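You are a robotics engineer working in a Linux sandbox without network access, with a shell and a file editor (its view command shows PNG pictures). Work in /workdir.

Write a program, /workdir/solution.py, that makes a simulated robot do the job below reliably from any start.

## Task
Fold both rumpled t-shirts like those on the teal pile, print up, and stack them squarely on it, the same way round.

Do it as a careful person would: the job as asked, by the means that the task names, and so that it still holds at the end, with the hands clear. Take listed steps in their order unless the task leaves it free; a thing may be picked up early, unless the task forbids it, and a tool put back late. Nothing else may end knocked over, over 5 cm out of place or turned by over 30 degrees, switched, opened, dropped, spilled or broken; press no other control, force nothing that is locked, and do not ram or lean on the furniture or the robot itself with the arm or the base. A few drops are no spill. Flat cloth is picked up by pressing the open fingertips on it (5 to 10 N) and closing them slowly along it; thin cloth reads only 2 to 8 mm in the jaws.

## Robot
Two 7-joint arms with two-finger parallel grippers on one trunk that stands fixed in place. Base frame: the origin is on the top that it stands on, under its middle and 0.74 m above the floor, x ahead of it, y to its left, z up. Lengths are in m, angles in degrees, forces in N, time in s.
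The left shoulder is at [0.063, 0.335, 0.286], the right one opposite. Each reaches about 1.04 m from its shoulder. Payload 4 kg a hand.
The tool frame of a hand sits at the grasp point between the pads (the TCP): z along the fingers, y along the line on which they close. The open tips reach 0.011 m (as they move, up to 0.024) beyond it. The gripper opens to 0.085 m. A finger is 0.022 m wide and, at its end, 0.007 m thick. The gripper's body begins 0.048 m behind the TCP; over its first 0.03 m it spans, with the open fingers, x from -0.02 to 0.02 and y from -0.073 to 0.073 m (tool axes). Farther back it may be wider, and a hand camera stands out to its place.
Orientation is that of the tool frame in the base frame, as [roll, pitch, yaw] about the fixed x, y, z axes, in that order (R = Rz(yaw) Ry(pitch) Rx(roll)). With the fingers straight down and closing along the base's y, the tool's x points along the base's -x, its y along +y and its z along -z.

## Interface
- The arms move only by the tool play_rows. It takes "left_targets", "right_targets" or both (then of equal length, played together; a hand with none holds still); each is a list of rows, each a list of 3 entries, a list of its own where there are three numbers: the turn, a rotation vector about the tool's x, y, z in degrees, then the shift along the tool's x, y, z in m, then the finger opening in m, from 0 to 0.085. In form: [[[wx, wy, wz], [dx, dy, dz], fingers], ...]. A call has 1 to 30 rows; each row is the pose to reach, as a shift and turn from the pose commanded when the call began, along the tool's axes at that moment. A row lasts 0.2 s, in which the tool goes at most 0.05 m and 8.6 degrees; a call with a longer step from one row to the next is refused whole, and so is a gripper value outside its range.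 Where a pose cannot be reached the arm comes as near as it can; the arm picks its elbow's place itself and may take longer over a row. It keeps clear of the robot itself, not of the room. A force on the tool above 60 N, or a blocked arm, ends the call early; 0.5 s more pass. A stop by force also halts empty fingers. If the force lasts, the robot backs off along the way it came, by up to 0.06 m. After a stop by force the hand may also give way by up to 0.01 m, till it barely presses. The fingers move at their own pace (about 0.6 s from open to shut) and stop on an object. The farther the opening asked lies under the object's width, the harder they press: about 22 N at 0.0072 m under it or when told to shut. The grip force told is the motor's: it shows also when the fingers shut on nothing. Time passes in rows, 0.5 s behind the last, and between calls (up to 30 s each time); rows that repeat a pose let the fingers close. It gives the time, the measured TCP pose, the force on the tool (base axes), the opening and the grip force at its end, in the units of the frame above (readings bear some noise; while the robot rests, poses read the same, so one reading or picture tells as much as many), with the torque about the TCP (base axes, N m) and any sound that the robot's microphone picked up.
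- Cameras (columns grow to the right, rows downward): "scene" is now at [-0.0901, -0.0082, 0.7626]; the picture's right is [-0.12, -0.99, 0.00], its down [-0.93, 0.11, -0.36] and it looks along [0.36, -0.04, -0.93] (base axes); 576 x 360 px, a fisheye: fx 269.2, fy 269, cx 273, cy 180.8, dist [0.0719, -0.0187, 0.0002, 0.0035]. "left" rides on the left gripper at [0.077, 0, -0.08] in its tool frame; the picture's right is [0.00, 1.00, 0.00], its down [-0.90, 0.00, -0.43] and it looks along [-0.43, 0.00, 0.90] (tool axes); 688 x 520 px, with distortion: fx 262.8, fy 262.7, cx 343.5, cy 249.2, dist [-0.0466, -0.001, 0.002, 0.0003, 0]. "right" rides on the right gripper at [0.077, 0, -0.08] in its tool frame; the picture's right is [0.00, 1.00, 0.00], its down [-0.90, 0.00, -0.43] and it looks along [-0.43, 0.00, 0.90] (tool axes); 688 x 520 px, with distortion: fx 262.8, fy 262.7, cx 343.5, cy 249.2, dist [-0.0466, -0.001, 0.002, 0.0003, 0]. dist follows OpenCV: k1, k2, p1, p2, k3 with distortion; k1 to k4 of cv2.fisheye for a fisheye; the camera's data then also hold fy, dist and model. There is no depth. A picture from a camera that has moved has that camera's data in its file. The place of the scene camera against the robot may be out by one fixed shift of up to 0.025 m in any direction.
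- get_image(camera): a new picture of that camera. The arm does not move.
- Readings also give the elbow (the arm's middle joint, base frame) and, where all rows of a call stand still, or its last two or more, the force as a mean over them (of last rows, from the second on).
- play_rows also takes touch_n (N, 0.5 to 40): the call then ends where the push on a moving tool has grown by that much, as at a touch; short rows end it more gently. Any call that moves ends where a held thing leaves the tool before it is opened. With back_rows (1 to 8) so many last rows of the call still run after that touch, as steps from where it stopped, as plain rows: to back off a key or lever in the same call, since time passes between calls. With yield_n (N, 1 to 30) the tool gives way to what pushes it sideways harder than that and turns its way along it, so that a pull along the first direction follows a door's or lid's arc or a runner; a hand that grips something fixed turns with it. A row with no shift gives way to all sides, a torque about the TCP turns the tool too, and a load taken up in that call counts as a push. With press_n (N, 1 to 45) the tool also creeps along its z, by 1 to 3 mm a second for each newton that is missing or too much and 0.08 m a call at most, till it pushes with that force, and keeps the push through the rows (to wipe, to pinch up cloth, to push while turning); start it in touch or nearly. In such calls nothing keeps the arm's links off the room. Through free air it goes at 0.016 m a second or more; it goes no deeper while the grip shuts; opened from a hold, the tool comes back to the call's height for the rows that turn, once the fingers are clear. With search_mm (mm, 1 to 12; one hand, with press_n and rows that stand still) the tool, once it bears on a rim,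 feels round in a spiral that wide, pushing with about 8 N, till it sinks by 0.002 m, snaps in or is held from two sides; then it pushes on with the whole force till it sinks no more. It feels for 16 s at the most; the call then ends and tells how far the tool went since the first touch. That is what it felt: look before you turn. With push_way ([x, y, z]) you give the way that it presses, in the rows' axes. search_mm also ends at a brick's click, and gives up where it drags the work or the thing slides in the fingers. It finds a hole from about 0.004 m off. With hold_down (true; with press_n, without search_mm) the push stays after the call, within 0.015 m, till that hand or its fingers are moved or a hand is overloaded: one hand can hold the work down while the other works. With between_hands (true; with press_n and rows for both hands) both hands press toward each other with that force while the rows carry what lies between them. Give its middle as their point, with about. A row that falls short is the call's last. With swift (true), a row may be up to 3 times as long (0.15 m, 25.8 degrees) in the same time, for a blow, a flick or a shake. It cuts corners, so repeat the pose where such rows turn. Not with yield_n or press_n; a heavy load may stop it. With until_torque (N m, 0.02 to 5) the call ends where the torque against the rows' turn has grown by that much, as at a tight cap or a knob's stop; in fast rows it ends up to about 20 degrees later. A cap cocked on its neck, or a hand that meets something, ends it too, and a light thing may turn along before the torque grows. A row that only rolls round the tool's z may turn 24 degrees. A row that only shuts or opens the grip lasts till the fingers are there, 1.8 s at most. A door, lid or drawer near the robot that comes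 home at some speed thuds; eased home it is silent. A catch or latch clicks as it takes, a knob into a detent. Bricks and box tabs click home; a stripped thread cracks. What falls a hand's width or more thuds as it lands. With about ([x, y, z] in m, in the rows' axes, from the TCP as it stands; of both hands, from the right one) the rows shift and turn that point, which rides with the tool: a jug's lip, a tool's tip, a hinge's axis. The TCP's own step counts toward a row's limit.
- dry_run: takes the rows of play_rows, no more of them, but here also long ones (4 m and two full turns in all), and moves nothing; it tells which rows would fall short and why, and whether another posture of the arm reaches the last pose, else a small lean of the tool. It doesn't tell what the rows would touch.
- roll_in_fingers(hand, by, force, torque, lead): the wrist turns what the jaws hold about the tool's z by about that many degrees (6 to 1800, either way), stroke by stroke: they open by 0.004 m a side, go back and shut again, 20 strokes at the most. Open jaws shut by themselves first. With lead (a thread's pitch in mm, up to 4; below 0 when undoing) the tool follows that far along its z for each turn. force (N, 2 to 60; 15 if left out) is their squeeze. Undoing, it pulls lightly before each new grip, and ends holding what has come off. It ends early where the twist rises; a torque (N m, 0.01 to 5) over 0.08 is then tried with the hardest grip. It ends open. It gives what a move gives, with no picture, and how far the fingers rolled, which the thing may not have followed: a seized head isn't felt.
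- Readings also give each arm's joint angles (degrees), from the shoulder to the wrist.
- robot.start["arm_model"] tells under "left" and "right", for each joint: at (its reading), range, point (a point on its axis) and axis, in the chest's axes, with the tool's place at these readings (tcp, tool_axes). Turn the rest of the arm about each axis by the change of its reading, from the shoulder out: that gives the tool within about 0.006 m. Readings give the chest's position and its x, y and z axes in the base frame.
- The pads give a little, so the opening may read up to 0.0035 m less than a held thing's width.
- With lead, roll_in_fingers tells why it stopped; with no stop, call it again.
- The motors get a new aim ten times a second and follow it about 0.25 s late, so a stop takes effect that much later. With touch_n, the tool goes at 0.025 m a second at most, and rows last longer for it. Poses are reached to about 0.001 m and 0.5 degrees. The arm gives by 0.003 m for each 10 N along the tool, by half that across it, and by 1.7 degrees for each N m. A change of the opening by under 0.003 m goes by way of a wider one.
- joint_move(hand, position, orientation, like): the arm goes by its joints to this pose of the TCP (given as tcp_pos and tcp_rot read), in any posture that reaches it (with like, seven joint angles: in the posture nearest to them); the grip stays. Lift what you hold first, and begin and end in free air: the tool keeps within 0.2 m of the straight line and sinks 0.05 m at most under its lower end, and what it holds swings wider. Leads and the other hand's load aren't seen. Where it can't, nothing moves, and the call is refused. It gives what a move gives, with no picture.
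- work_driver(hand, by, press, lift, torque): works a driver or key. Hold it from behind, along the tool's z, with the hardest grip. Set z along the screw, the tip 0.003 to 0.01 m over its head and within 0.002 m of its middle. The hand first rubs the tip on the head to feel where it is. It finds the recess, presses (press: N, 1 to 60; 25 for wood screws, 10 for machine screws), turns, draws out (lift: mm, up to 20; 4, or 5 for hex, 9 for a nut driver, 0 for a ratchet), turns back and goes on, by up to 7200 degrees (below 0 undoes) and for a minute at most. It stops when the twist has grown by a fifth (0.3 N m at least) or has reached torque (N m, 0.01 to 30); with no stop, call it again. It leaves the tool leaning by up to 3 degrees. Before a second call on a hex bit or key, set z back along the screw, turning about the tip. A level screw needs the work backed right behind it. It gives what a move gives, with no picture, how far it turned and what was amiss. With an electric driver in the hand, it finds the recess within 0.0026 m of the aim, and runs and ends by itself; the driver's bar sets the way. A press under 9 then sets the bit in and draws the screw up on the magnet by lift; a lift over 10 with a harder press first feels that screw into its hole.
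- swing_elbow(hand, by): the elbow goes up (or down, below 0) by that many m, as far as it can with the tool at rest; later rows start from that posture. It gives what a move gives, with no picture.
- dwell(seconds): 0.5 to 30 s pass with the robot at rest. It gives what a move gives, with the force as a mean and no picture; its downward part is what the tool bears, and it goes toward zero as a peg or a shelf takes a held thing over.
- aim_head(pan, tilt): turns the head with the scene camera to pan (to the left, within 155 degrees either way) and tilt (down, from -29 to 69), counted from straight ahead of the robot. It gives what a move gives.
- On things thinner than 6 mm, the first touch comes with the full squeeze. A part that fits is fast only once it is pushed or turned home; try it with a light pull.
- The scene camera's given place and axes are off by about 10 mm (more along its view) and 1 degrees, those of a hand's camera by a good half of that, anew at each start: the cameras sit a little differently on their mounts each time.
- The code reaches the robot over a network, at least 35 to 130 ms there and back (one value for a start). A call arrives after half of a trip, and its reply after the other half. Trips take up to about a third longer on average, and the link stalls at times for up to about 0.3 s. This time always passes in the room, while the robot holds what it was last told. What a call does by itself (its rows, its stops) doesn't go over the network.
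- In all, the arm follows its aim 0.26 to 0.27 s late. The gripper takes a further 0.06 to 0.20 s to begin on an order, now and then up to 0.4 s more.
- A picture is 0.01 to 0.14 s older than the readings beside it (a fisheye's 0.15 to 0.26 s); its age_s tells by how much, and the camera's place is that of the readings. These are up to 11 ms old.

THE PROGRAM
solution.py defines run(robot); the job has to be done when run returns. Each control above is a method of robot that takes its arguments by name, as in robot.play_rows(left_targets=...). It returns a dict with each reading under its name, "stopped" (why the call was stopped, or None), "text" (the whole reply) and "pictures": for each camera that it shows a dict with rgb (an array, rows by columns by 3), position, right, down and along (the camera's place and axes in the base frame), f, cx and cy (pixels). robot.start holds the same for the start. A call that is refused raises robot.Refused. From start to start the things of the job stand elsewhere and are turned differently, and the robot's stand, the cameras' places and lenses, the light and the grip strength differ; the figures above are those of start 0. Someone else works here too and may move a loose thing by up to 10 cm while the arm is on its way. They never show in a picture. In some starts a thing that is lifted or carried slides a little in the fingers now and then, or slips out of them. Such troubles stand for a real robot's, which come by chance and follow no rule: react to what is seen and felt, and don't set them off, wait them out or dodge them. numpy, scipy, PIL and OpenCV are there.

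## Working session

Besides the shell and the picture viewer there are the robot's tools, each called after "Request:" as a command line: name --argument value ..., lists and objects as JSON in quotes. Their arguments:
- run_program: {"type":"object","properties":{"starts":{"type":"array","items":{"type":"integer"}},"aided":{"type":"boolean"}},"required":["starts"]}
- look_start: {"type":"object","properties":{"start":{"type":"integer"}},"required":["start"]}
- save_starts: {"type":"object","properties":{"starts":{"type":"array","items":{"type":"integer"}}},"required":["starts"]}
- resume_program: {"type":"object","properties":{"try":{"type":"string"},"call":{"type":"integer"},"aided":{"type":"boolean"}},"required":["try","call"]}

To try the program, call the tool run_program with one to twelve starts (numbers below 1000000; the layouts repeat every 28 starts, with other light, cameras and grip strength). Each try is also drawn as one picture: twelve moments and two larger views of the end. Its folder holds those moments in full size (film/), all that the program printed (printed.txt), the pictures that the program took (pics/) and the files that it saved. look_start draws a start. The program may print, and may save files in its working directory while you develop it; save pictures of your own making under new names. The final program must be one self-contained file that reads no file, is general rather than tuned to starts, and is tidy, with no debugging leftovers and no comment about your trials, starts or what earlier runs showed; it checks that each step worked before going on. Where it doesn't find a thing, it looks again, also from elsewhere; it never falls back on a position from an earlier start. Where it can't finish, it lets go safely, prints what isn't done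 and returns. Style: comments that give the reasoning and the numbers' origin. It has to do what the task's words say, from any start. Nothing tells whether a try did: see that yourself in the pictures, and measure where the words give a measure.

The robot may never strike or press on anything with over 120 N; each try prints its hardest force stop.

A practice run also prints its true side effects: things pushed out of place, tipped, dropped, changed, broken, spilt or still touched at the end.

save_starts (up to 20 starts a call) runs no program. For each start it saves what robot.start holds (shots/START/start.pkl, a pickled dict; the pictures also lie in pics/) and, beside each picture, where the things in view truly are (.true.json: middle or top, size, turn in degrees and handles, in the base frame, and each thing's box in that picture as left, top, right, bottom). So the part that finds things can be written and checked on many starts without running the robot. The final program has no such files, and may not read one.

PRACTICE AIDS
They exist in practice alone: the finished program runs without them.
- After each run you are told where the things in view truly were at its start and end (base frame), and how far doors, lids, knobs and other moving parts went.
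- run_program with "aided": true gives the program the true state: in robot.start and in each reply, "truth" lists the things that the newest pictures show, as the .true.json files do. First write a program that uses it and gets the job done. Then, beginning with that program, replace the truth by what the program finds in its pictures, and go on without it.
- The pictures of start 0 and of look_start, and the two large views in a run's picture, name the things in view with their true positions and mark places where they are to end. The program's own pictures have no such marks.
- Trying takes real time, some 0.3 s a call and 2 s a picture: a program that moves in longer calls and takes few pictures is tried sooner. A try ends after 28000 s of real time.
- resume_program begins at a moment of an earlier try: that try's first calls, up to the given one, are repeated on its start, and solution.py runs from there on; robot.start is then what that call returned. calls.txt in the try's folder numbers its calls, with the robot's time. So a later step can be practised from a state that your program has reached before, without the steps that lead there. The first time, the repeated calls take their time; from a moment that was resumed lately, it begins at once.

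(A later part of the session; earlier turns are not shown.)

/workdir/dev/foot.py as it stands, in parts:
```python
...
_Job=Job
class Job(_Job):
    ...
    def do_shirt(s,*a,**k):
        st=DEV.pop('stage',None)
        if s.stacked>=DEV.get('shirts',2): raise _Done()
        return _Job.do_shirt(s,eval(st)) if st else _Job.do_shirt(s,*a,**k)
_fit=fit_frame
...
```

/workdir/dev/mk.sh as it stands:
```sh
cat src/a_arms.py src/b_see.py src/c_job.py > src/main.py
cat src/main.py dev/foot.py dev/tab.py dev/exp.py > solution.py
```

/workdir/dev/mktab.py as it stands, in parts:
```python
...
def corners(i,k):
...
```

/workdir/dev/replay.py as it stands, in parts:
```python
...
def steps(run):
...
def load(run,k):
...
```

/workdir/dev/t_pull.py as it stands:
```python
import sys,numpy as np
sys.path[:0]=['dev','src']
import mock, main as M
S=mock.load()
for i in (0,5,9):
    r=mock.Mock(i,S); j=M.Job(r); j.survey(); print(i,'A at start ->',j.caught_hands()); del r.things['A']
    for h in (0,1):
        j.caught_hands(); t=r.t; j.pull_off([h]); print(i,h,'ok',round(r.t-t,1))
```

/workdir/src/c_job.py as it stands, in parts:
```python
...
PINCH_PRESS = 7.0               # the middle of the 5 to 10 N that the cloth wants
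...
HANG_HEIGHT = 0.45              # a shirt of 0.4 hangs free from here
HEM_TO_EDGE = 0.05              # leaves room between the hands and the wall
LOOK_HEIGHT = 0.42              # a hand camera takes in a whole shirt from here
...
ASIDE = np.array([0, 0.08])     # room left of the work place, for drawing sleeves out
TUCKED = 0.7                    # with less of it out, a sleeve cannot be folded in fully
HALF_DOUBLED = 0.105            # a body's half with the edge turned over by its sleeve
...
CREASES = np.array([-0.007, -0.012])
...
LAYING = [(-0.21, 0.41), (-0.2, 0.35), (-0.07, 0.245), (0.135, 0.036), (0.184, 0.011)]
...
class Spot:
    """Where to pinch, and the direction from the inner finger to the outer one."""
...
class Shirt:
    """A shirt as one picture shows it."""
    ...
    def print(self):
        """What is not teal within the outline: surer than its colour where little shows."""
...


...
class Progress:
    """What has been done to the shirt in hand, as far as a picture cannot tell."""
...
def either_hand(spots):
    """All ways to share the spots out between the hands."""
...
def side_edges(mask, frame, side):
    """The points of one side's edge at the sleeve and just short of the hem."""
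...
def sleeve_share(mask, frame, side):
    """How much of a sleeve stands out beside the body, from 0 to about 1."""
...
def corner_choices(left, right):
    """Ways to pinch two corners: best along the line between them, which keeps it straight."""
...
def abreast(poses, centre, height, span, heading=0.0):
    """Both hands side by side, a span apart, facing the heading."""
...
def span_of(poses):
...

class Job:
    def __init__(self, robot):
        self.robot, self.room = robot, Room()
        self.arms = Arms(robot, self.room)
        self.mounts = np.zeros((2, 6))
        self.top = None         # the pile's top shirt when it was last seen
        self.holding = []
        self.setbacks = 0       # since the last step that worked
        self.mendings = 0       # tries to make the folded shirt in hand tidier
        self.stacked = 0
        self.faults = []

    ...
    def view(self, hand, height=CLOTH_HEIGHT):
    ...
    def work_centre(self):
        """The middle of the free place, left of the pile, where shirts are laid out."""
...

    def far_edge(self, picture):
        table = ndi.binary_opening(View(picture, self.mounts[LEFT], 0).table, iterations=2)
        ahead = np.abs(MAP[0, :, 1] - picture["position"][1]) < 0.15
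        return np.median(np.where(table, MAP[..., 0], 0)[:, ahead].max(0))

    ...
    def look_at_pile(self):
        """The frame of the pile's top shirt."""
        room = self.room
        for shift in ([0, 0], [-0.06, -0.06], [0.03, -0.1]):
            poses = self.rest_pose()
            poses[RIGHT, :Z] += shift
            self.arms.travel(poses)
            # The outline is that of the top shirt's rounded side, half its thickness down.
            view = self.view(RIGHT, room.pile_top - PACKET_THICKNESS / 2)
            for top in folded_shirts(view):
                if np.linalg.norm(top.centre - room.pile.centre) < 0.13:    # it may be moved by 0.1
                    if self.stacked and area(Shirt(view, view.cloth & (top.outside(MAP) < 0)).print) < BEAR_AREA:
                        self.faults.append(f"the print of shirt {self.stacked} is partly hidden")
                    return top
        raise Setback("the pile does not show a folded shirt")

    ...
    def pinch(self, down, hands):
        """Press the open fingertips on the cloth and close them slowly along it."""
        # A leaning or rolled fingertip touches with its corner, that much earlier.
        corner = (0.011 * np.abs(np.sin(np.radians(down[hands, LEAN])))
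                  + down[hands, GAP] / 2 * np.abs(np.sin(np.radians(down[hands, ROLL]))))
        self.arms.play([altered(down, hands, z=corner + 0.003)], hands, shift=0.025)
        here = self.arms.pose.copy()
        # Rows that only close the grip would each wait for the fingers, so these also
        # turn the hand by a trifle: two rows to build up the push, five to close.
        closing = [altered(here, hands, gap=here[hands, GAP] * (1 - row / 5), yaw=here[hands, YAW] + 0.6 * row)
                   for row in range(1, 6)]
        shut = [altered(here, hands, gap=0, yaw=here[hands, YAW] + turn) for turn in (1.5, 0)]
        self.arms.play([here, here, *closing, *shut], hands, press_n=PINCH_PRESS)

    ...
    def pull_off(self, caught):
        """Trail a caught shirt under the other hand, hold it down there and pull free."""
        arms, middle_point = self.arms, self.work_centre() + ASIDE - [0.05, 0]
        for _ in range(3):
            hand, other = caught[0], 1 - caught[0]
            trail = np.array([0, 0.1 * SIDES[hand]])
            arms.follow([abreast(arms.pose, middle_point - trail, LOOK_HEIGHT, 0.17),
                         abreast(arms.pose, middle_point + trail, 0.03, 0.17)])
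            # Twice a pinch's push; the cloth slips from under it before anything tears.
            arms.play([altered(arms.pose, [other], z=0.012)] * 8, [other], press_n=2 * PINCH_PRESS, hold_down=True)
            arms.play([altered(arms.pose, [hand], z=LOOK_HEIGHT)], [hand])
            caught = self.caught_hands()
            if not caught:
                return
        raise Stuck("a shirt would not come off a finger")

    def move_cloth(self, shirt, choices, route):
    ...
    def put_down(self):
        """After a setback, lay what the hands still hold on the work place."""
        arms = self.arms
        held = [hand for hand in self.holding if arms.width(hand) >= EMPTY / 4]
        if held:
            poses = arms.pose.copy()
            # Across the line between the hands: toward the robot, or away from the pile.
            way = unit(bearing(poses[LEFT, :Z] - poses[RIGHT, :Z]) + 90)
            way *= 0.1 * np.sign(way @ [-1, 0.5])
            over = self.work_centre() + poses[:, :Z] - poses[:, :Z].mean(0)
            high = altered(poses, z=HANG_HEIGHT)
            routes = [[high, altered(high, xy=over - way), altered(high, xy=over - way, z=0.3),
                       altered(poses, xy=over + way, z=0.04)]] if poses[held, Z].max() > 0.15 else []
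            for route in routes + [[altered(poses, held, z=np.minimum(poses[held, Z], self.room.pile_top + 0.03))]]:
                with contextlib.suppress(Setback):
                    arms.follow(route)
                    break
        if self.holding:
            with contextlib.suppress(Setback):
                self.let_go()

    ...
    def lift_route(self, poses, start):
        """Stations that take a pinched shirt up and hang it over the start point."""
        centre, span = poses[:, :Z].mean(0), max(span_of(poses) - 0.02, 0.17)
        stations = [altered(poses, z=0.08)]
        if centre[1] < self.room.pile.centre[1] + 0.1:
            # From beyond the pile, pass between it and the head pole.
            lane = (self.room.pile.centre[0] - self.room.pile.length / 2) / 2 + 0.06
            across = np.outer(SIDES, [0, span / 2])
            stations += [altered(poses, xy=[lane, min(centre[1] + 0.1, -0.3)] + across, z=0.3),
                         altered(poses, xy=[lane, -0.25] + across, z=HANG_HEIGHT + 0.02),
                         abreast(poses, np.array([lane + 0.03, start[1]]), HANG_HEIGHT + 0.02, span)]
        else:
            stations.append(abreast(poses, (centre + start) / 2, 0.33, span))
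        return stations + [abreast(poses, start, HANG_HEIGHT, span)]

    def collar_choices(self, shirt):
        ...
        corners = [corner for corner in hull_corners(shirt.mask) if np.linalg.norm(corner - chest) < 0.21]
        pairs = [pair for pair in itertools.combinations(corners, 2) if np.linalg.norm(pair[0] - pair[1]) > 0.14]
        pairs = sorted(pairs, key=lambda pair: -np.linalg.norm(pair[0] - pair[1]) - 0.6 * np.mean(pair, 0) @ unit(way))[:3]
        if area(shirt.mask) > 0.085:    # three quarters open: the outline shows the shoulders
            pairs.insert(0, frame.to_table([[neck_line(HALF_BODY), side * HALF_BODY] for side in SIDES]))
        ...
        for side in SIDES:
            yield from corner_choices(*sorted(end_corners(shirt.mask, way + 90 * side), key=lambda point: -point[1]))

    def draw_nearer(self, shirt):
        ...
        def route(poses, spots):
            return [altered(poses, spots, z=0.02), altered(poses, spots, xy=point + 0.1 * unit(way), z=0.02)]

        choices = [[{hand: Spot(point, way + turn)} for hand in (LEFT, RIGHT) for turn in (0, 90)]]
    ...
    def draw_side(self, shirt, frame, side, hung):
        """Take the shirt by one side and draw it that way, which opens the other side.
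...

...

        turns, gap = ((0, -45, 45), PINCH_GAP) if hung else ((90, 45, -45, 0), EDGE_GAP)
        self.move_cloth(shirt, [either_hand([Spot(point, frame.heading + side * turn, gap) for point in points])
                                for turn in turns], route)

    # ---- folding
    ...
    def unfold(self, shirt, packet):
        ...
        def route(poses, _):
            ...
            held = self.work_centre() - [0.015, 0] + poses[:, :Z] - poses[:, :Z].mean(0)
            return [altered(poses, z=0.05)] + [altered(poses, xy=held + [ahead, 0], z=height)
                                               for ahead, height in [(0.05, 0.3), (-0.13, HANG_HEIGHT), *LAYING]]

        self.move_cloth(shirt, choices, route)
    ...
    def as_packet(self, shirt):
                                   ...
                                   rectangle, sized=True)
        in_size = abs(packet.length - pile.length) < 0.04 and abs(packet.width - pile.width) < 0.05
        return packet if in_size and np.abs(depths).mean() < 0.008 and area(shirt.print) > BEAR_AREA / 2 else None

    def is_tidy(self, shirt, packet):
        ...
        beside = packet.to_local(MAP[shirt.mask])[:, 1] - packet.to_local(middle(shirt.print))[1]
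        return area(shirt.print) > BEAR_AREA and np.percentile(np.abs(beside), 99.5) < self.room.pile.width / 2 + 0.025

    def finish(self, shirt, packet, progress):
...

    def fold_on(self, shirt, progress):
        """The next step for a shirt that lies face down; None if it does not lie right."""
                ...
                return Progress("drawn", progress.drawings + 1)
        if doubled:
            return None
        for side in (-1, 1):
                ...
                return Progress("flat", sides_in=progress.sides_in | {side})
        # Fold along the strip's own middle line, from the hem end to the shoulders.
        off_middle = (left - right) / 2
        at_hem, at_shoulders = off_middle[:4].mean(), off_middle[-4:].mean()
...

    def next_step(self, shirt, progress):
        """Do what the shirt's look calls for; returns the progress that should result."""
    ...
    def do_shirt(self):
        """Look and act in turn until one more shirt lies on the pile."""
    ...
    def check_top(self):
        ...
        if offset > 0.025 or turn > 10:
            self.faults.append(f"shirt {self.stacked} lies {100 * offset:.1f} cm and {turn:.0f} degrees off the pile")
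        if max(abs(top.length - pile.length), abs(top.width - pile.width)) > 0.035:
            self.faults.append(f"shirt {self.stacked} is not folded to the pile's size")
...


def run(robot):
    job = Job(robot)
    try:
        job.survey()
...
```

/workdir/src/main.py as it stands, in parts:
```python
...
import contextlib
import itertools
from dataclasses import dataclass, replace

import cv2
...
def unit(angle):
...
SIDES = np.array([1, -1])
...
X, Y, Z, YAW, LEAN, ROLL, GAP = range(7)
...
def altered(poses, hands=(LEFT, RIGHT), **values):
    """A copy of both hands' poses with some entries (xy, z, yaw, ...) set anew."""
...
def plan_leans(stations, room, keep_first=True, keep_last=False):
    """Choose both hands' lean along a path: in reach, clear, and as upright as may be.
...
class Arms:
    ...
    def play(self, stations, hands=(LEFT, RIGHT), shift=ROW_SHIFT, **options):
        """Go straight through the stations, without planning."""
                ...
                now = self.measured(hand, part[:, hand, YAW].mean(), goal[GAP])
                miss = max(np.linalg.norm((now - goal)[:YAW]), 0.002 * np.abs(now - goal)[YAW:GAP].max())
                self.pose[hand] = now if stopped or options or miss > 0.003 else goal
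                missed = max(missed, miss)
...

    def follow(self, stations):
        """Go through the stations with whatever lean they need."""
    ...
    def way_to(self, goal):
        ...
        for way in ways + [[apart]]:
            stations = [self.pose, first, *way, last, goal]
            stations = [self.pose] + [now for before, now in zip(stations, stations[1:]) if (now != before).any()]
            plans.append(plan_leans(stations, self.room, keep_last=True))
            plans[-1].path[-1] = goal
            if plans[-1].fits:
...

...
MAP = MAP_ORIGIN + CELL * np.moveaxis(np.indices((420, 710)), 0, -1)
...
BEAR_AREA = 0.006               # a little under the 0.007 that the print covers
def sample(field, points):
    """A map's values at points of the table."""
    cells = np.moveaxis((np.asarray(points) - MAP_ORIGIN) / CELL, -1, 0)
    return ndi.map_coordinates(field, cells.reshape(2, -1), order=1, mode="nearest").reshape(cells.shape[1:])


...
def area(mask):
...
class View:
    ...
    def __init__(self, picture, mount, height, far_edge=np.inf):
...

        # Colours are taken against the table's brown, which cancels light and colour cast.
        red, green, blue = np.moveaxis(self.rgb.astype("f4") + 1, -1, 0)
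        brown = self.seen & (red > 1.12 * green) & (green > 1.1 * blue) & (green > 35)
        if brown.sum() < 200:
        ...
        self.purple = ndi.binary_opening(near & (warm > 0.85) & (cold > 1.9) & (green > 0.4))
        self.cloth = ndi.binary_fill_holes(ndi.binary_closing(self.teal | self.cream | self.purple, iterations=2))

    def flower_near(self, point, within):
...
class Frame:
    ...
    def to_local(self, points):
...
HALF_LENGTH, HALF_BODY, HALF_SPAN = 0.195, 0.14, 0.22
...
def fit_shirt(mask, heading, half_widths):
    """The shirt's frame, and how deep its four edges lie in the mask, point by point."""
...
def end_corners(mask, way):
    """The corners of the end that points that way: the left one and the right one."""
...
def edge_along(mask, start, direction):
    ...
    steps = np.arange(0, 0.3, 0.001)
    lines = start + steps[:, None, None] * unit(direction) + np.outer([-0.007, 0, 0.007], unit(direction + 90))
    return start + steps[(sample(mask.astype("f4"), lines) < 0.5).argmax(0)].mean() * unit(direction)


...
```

```bash
cd /workdir; cp src/main.py /tmp/main_before_tidy.py; python3 - <<'E'
def sub(p,pairs):
    s=open(p).read()
    for a,b in pairs:
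        assert s.count(a)==1,(s.count(a),a)
        s=s.replace(a,b)
    open(p,'w').write(s)
sub('src/a_arms.py',[
('''            stations = [self.pose, first, *way, last, goal]
            stations = [self.pose] + [now for before, now in zip(stations, stations[1:]) if (now != before).any()]
            plans.append(plan_leans(stations, self.room, keep_last=True))
''','''            stations = [self.pose, first, *way, last, goal]
            moves = [now for before, now in zip(stations, stations[1:]) if (now != before).any()]
            plans.append(plan_leans([self.pose, *moves], self.room, keep_last=True))
'''),
('''                miss = max(np.linalg.norm((now - goal)[:YAW]), 0.002 * np.abs(now - goal)[YAW:GAP].max())
''','''                # Poses are reached to 0.001 and half a degree, so a degree counts as 0.002.
                error = np.abs(now - goal)
                miss = max(np.linalg.norm(error[:YAW]), 0.002 * error[YAW:GAP].max())
'''),
])
sub('src/b_see.py',[
('''    return ndi.map_coordinates(field, cells.reshape(2, -1), order=1, mode="nearest").reshape(cells.shape[1:])
''','''    values = ndi.map_coordinates(field, cells.reshape(2, -1), order=1, mode="nearest")
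    return values.reshape(cells.shape[1:])
'''),
('''        self.cloth = ndi.binary_fill_holes(ndi.binary_closing(self.teal | self.cream | self.purple, iterations=2))
''','''        cloth = ndi.binary_closing(self.teal | self.cream | self.purple, iterations=2)
        self.cloth = ndi.binary_fill_holes(cloth)
'''),
('''        # Colours are taken against the table's brown, which cancels light and colour cast.
''','''        # Colours are taken against the table's brown, which cancels light and colour cast.
        # The limits lie between the ratios that table, cloth and print show in pictures.
'''),
('''    lines = start + steps[:, None, None] * unit(direction) + np.outer([-0.007, 0, 0.007], unit(direction + 90))
    return start + steps[(sample(mask.astype("f4"), lines) < 0.5).argmax(0)].mean() * unit(direction)''',
'''    starts = start + np.outer([-0.007, 0, 0.007], unit(direction + 90))
    outside = sample(mask.astype("f4"), starts + steps[:, None, None] * unit(direction)) < 0.5
    return start + steps[outside.argmax(0)].mean() * unit(direction)'''),
])
sub('src/c_job.py',[
('''                    if self.stacked and area(Shirt(view, view.cloth & (top.outside(MAP) < 0)).print) < BEAR_AREA:
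''','''                    shirt = Shirt(view, view.cloth & (top.outside(MAP) < 0))
                    if self.stacked and area(shirt.print) < BEAR_AREA:
'''),
('''        """The frame of the pile's top shirt."""''','''        """The frame of the pile's top shirt; notes it if its print does not show in full."""'''),
('''        closing = [altered(here, hands, gap=here[hands, GAP] * (1 - row / 5), yaw=here[hands, YAW] + 0.6 * row)
                   for row in range(1, 6)]
        shut = [altered(here, hands, gap=0, yaw=here[hands, YAW] + turn) for turn in (1.5, 0)]
''','''        gap, yaw = here[hands, GAP], here[hands, YAW]
        closing = [altered(here, hands, gap=gap * (1 - row / 5), yaw=yaw + 0.6 * row) for row in range(1, 6)]
        shut = [altered(here, hands, gap=0, yaw=yaw + turn) for turn in (1.5, 0)]
'''),
('''        arms, middle_point = self.arms, self.work_centre() + ASIDE - [0.05, 0]
''','''        arms, place = self.arms, self.work_centre() + ASIDE - [0.05, 0]
'''),
('''            arms.follow([abreast(arms.pose, middle_point - trail, LOOK_HEIGHT, 0.17),
                         abreast(arms.pose, middle_point + trail, 0.03, 0.17)])
            # Twice a pinch's push; the cloth slips from under it before anything tears.
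            arms.play([altered(arms.pose, [other], z=0.012)] * 8, [other], press_n=2 * PINCH_PRESS, hold_down=True)
''','''            arms.follow([abreast(arms.pose, place - trail, LOOK_HEIGHT, LEAST_SPAN),
                         abreast(arms.pose, place + trail, 0.03, LEAST_SPAN)])
            # Under twice a pinch's push the cloth slips at about 20 N, which limits the pull.
            down = altered(arms.pose, [other], z=0.012)
            arms.play([down] * 8, [other], press_n=2 * PINCH_PRESS, hold_down=True)
'''),
('''max(span_of(poses) - 0.02, 0.17)''','''max(span_of(poses) - 0.02, LEAST_SPAN)'''),
('''HEM_TO_EDGE = 0.05 ''','''LEAST_SPAN = 0.17               # of hands side by side, whose linkages span 0.146
HEM_TO_EDGE = 0.05 '''),
('''            for route in routes + [[altered(poses, held, z=np.minimum(poses[held, Z], self.room.pile_top + 0.03))]]:
''','''            lowered = altered(poses, held, z=np.minimum(poses[held, Z], self.room.pile_top + 0.03))
            for route in routes + [[lowered]]:
'''),
('''        pairs = [pair for pair in itertools.combinations(corners, 2) if np.linalg.norm(pair[0] - pair[1]) > 0.14]
        pairs = sorted(pairs, key=lambda pair: -np.linalg.norm(pair[0] - pair[1]) - 0.6 * np.mean(pair, 0) @ unit(way))[:3]
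''','''        pairs = [pair for pair in itertools.combinations(corners, 2) if math.dist(*pair) > HALF_BODY]
        pairs = sorted(pairs, key=lambda pair: -math.dist(*pair) - 0.6 * np.mean(pair, 0) @ unit(way))[:3]
'''),
('''            yield from corner_choices(*sorted(end_corners(shirt.mask, way + 90 * side), key=lambda point: -point[1]))
''','''            pair = end_corners(shirt.mask, way + 90 * side)
            yield from corner_choices(*sorted(pair, key=lambda point: -point[1]))
'''),
('''            return [altered(poses, spots, z=0.02), altered(poses, spots, xy=point + 0.1 * unit(way), z=0.02)]
''','''            return [altered(poses, spots, xy=point + drag * unit(way), z=0.02) for drag in (0, 0.1)]
'''),
('''        self.move_cloth(shirt, [either_hand([Spot(point, frame.heading + side * turn, gap) for point in points])
                                for turn in turns], route)
''','''        choices = [either_hand([Spot(point, frame.heading + side * turn, gap) for point in points])
                   for turn in turns]
        self.move_cloth(shirt, choices, route)
'''),
('''            return [altered(poses, z=0.05)] + [altered(poses, xy=held + [ahead, 0], z=height)
                                               for ahead, height in [(0.05, 0.3), (-0.13, HANG_HEIGHT), *LAYING]]
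''','''            laying = [altered(poses, xy=held + [ahead, 0], z=height)
                      for ahead, height in [(0.05, 0.3), (-0.13, HANG_HEIGHT), *LAYING]]
            return [altered(poses, z=0.05), *laying]
'''),
('''        in_size = abs(packet.length - pile.length) < 0.04 and abs(packet.width - pile.width) < 0.05
        return packet if in_size and np.abs(depths).mean() < 0.008 and area(shirt.print) > BEAR_AREA / 2 else None
''','''        # Loose limits: whatever passes can still be smoothed or unfolded by its corners.
        in_size = abs(packet.length - pile.length) < 0.04 and abs(packet.width - pile.width) < 0.05
        square = np.abs(depths).mean() < 0.008
        return packet if in_size and square and area(shirt.print) > BEAR_AREA / 2 else None
'''),
('''        return area(shirt.print) > BEAR_AREA and np.percentile(np.abs(beside), 99.5) < self.room.pile.width / 2 + 0.025
''','''        overhang = np.percentile(np.abs(beside), 99.5) - self.room.pile.width / 2
        return area(shirt.print) > BEAR_AREA and overhang < 0.025
'''),
('''            self.faults.append(f"shirt {self.stacked} lies {100 * offset:.1f} cm and {turn:.0f} degrees off the pile")
''','''            self.faults.append(f"shirt {self.stacked} is {offset:.3f} m and {turn:.0f} degrees off the pile")
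'''),
('''    def far_edge(self, picture):
''','''    def far_edge(self, picture):
        """How far ahead the table ends, in a picture of the left camera."""
'''),
('''class Job:
''','''class Job:
    """The steps of the job, and the choice between them."""

'''),
('''def run(robot):
''','''def run(robot):
    """Do the job; whatever is left undone is printed."""
'''),
])
p='src/c_job.py'; s=open(p).read()
old=s[s.index("    def fold_on(self, shirt, progress):"):s.index("        if doubled:\n            return None")]
new='''    def draw_open(self, shirt, frame, doubled, drawings):
        """Draw a flat shirt sideways if it is not ready for folding; tells whether it was.

        Each draw can open one side only, so there are up to six, for ever fewer reasons.
        """
        tucked = drawings < 3 and min(sleeve_share(shirt.mask, frame, side) for side in SIDES) < TUCKED
        # A hem corner that is tucked under by 0.025 would flip out of the fold.
        hems = {side: side * frame.to_local(side_edges(shirt.mask, frame, side))[1, 1] for side in SIDES}
        closed = doubled + [side for side in SIDES if drawings < 4 and hems[side] < HALF_BODY - 0.025]
        # Farther from the work place, the folds would be out of reach or meet the pile.
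        astray = frame.centre - self.work_centre()
        if drawings >= 6 or not (closed or tucked or np.linalg.norm(astray) > 0.04 or abs(frame.heading) > 10):
            return False
        side = -closed[0] if closed else -1 if astray[1] > 0.03 else 1
        self.draw_side(shirt, frame, side, hung=bool(closed))
        return True

    def fold_on(self, shirt, progress):
        """The next step for a shirt that lies face down; None if it does not lie right."""
        crease = self.room.pile.width / 2 + CREASES.mean()
        options = [(HALF_BODY, crease if side in progress.sides_in else HALF_DOUBLED) for side in SIDES]
        headings = [0] if progress.sides_in else [0, 180]
        frame, depths, halves = min(((*fit_shirt(shirt.mask, heading, halves), halves)
                                     for heading in headings for halves in itertools.product(*options)),
                                    key=lambda fit: np.abs(fit[1]).mean())
        hem, left, right, neck = depths
        # No print may show, the collar has to point to the robot, and both ends have to fit.
        misfit = max(np.abs(hem).mean(), np.abs(neck).mean())
        if area(shirt.print) > BEAR_AREA / 20 or abs(frame.heading) > 90 or misfit > 0.015:
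            return None
        # An open side that falls 0.015 short is doubled over; a folded one may be 0.025 in.
        doubled = [side for side, out in zip(SIDES, halves + depths[1:3].mean(1))
                   if out < (crease - 0.025 if side in progress.sides_in else HALF_BODY - 0.015)]
        if not progress.sides_in and self.draw_open(shirt, frame, doubled, progress.drawings):
            return Progress("drawn", progress.drawings + 1)
'''
s=s.replace(old,new)
s=s.replace('''        # Fold along the strip's own middle line, from the hem end to the shoulders.
''','''        # Fold along the strip's own middle line; the two ends measured are 0.22 apart.
''')
open(p,'w').write(s)
s=open('src/a_arms.py').read().replace("import itertools\n","import itertools\nimport math\n"); open('src/a_arms.py','w').write(s)
E
sh dev/mk.sh; awk 'length>110 {print FILENAME":"FNR": "length": "$0}' src/[abc]_*.py
cat > dev/t_same.py <<'E'
# same decisions before and after the tidy-up?
import sys,re,importlib.util,numpy as np
sys.path[:0]=['dev','src']
import replay, main as M
sp=importlib.util.spec_from_file_location('old','/tmp/main_before_tidy.py'); O=importlib.util.module_from_spec(sp); sys.modules['old']=O; sp.loader.exec_module(O)
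class Stop(Exception): pass
for run in sys.argv[1:]:
    prog=[l.split('PROGRESS ')[1] for l in open(f'runs/{run}/log.txt') if l.startswith('PROGRESS')]
    res=''
    for k in range(len(prog)):
        outs=[]
        for mod in (O,M):
            replay.M=mod; j,sh,st=replay.load(run,k); j.track_pile=lambda:None; j.check_unmoved=lambda *a:None
            try: p=j.next_step(sh,eval(prog[k],dict(vars(mod),np=np)))
            except mod.Setback as e: p=str(e)
            outs.append((str(p),np.round(j.arms.pose,5).tolist(),round(j.robot.t,2)))
        res+='.' if outs[0]==outs[1] else f'[{k}: {outs}]'
    print(run,res,flush=True)
E
(timeout 560 python3 dev/t_same.py 026_start72 026_start2 > /tmp/f0.txt 2>&1 & timeout 560 python3 dev/t_same.py 025_start54 025_start52 > /tmp/f1.txt 2>&1; wait); cat /tmp/f0.txt /tmp/f1.txt
```

```text
src/c_job.py:701: 111:         if drawings >= 6 or not (closed or tucked or np.linalg.norm(astray) > 0.04 or abs(frame.heading) > 10):
026_start72 .........................
026_start2 ...................
025_start54 ......................
025_start52 ......................
```

```bash
cd /workdir; python3 - <<'E'
p='src/c_job.py'; s=open(p).read()
a='''        if drawings >= 6 or not (closed or tucked or np.linalg.norm(astray) > 0.04 or abs(frame.heading) > 10):
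'''
b='''        misplaced = np.linalg.norm(astray) > 0.04 or abs(frame.heading) > 10
        if drawings >= 6 or not (closed or tucked or misplaced):
'''
assert a in s; open(p,'w').write(s.replace(a,b))
s=open('dev/foot.py').read().replace("return _Job.do_shirt(s,eval(st)) if st else _Job.do_shirt(s,*a,**k)","return _Job.do_shirt(s)"); open('dev/foot.py','w').write(s)
E
sh dev/mk.sh; timeout 500 python3 dev/mock.py "[7]" 2>&1 | tail -3; python3 dev/t_pull.py | tail -3; cp src/main.py solution.py; cp -r src /tmp/src_029; grep -n -i -E "start [0-9]|trial|debug|TODO|open\(|imwrite|pickle" solution.py
```

```text
7 t=321 survey 22s e=[-0.3 -0. ] top=0.038 edge=0.628 0.186x0.173 h=2.1 open:16s/1.1 flat:17s/0.8 air1:10s/1.9 air-1:9s/1.5 side:11s/1.7 side:11s/1.2 folded:12s/1.4 stacked:14s/2.1 open:22s/2.5 flat:17s/0.9 air1:10s/1.7 air-1:9s/1.6 side:11s/1.7 side:11s/1.1 folded:12s/1.2 stacked:14s/2.1
9 A at start -> [0, 1]
9 0 ok 11.2
9 1 ok 11.6
1242:    def draw_open(self, shirt, frame, doubled, drawings):
1276:        if not progress.sides_in and self.draw_open(shirt, frame, doubled, progress.drawings):
```

Request:
run_program --starts '[88,89,91,93,94,100,103,105,107,108,109,111]'

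```text
start 88: the program ran to its end; ended at 504 s after 241 calls; force stops 0; side effects: none; picture: runs/029_start88/film.png
truly, at the start (base frame, m): teal t-shirt middle [0.214, 0.194, 0.009]; teal t-shirt middle [0.212, -0.519, 0.009]; folded teal t-shirt middle [0.443, -0.196, 0.03], turned -89.0 degrees; folded teal t-shirt middle [0.45, -0.202, 0.01], turned -91.0 degrees
truly, at the end (base frame, m): teal t-shirt middle [0.436, -0.195, 0.052]; teal t-shirt middle [0.44, -0.201, 0.075]; folded teal t-shirt middle [0.443, -0.196, 0.03], turned -89.0 degrees; folded teal t-shirt middle [0.45, -0.202, 0.01], turned -91.0 degrees

start 89: the program ran to its end; ended at 660 s after 311 calls; force stops 0; side effects: none; picture: runs/029_start89/film.png
truly, at the start (base frame, m): teal t-shirt middle [0.172, 0.197, 0.009]; teal t-shirt middle [0.147, -0.52, 0.009]; folded teal t-shirt middle [0.443, -0.146, 0.03], turned -89.0 degrees; folded teal t-shirt middle [0.45, -0.152, 0.01], turned -91.0 degrees
truly, at the end (base frame, m): teal t-shirt middle [0.443, -0.147, 0.052]; teal t-shirt middle [0.442, -0.148, 0.078]; folded teal t-shirt middle [0.442, -0.146, 0.03], turned -89.0 degrees; folded teal t-shirt middle [0.45, -0.152, 0.01], turned -91.0 degrees
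Setback: an arm fell short of its goal.
Setback: an arm fell short of its goal.

start 91: the program ran to its end; ended at 750 s after 358 calls; force stops 1, the hardest at 60 N; side effects: none; picture: runs/029_start91/film.png
truly, at the start (base frame, m): teal t-shirt middle [0.232, 0.163, 0.009]; teal t-shirt middle [0.197, -0.535, 0.009]; folded teal t-shirt middle [0.443, -0.146, 0.03], turned -89.0 degrees; folded teal t-shirt middle [0.45, -0.152, 0.01], turned -91.0 degrees
truly, at the end (base frame, m): teal t-shirt middle [0.439, -0.142, 0.053]; teal t-shirt middle [0.44, -0.149, 0.08]; folded teal t-shirt middle [0.443, -0.146, 0.03], turned -89.0 degrees; folded teal t-shirt middle [0.45, -0.152, 0.01], turned -91.0 degrees
Setback: stopped in row 14 (left hand): the force on the tool passed its limit at 60 N (the readings are from after the stop); the commanded pose is now the measured one.
Setback: the shirt has moved.

start 93: the program ran to its end; ended at 487 s after 239 calls; force stops 0; side effects: none; picture: runs/029_start93/film.png
truly, at the start (base frame, m): teal t-shirt middle [0.143, 0.201, 0.009]; teal t-shirt middle [0.124, -0.584, 0.009]; folded teal t-shirt middle [0.393, -0.196, 0.03], turned -89.0 degrees; folded teal t-shirt middle [0.4, -0.202, 0.01], turned -91.0 degrees
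truly, at the end (base frame, m): teal t-shirt middle [0.389, -0.201, 0.052]; teal t-shirt middle [0.391, -0.196, 0.075]; folded teal t-shirt middle [0.393, -0.196, 0.03], turned -89.0 degrees; folded teal t-shirt middle [0.4, -0.202, 0.01], turned -91.0 degrees

start 94: the program ran to its end; ended at 429 s after 215 calls; force stops 0; side effects: none; picture: runs/029_start94/film.png
truly, at the start (base frame, m): teal t-shirt middle [0.181, 0.19, 0.009]; teal t-shirt middle [0.216, -0.547, 0.009]; folded teal t-shirt middle [0.443, -0.196, 0.03], turned -89.0 degrees; folded teal t-shirt middle [0.45, -0.202, 0.01], turned -91.0 degrees
truly, at the end (base frame, m): teal t-shirt middle [0.431, -0.195, 0.052]; teal t-shirt middle [0.436, -0.197, 0.075]; folded teal t-shirt middle [0.443, -0.196, 0.03], turned -89.0 degrees; folded teal t-shirt middle [0.45, -0.202, 0.01], turned -91.0 degrees

start 100: the program ran to its end; ended at 524 s after 258 calls; force stops 0; side effects: none; picture: runs/029_start100/film.png
truly, at the start (base frame, m): teal t-shirt middle [0.202, 0.123, 0.009]; teal t-shirt middle [0.148, -0.538, 0.009]; folded teal t-shirt middle [0.443, -0.196, 0.03], turned -89.0 degrees; folded teal t-shirt middle [0.45, -0.202, 0.01], turned -91.0 degrees
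truly, at the end (base frame, m): teal t-shirt middle [0.441, -0.194, 0.053]; teal t-shirt middle [0.442, -0.199, 0.076]; folded teal t-shirt middle [0.443, -0.196, 0.03], turned -89.0 degrees; folded teal t-shirt middle [0.45, -0.202, 0.01], turned -91.0 degrees

start 103: the program ran to its end; ended at 539 s after 272 calls; force stops 0; side effects: none; picture: runs/029_start103/film.png
truly, at the start (base frame, m): teal t-shirt middle [0.193, 0.213, 0.009]; teal t-shirt middle [0.156, -0.511, 0.009]; folded teal t-shirt middle [0.443, -0.196, 0.03], turned -89.0 degrees; folded teal t-shirt middle [0.45, -0.202, 0.01], turned -91.0 degrees
truly, at the end (base frame, m): teal t-shirt middle [0.445, -0.196, 0.052]; teal t-shirt middle [0.436, -0.188, 0.075]; folded teal t-shirt middle [0.443, -0.196, 0.03], turned -89.0 degrees; folded teal t-shirt middle [0.45, -0.202, 0.01], turned -91.0 degrees

start 105: the program ran to its end; ended at 432 s after 213 calls; force stops 0; side effects: none; picture: runs/029_start105/film.png
truly, at the start (base frame, m): teal t-shirt middle [0.243, 0.21, 0.009]; teal t-shirt middle [0.161, -0.544, 0.009]; folded teal t-shirt middle [0.443, -0.196, 0.03], turned -89.0 degrees; folded teal t-shirt middle [0.45, -0.202, 0.01], turned -91.0 degrees
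truly, at the end (base frame, m): teal t-shirt middle [0.439, -0.196, 0.051]; teal t-shirt middle [0.435, -0.201, 0.074]; folded teal t-shirt middle [0.444, -0.196, 0.03], turned -89.0 degrees; folded teal t-shirt middle [0.451, -0.202, 0.01], turned -91.0 degrees

start 107: the program ran to its end; ended at 476 s after 236 calls; force stops 0; side effects: none; picture: runs/029_start107/film.png
truly, at the start (base frame, m): teal t-shirt middle [0.213, 0.174, 0.009]; teal t-shirt middle [0.219, -0.564, 0.009]; folded teal t-shirt middle [0.443, -0.196, 0.03], turned -89.0 degrees; folded teal t-shirt middle [0.45, -0.202, 0.01], turned -91.0 degrees
truly, at the end (base frame, m): teal t-shirt middle [0.438, -0.198, 0.052]; teal t-shirt middle [0.444, -0.194, 0.073]; folded teal t-shirt middle [0.443, -0.196, 0.03], turned -89.0 degrees; folded teal t-shirt middle [0.45, -0.202, 0.01], turned -91.0 degrees

start 108: the program ran to its end; ended at 486 s after 241 calls; force stops 0; side effects: none; picture: runs/029_start108/film.png
truly, at the start (base frame, m): teal t-shirt middle [0.187, 0.213, 0.009]; teal t-shirt middle [0.184, -0.611, 0.009]; folded teal t-shirt middle [0.443, -0.196, 0.03], turned -89.0 degrees; folded teal t-shirt middle [0.45, -0.202, 0.01], turned -91.0 degrees
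truly, at the end (base frame, m): teal t-shirt middle [0.436, -0.198, 0.052]; teal t-shirt middle [0.442, -0.196, 0.075]; folded teal t-shirt middle [0.443, -0.196, 0.03], turned -89.0 degrees; folded teal t-shirt middle [0.45, -0.202, 0.01], turned -91.0 degrees

start 109: the program ran to its end; ended at 443 s after 215 calls; force stops 0; side effects: none; picture: runs/029_start109/film.png
truly, at the start (base frame, m): teal t-shirt middle [0.252, 0.209, 0.009]; teal t-shirt middle [0.179, -0.592, 0.009]; folded teal t-shirt middle [0.443, -0.196, 0.03], turned -89.0 degrees; folded teal t-shirt middle [0.45, -0.202, 0.01], turned -91.0 degrees
truly, at the end (base frame, m): teal t-shirt middle [0.44, -0.195, 0.053]; teal t-shirt middle [0.436, -0.199, 0.076]; folded teal t-shirt middle [0.443, -0.196, 0.03], turned -89.0 degrees; folded teal t-shirt middle [0.45, -0.202, 0.01], turned -91.0 degrees

start 111: the program ran to its end; ended at 475 s after 235 calls; force stops 0; side effects: none; picture: runs/029_start111/film.png
truly, at the start (base frame, m): teal t-shirt middle [0.204, 0.193, 0.009]; teal t-shirt middle [0.224, -0.562, 0.009]; folded teal t-shirt middle [0.443, -0.196, 0.03], turned -89.0 degrees; folded teal t-shirt middle [0.45, -0.202, 0.01], turned -91.0 degrees
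truly, at the end (base frame, m): teal t-shirt middle [0.439, -0.193, 0.051]; teal t-shirt middle [0.441, -0.197, 0.075]; folded teal t-shirt middle [0.443, -0.196, 0.03], turned -89.0 degrees; folded teal t-shirt middle [0.45, -0.202, 0.01], turned -91.0 degrees
```

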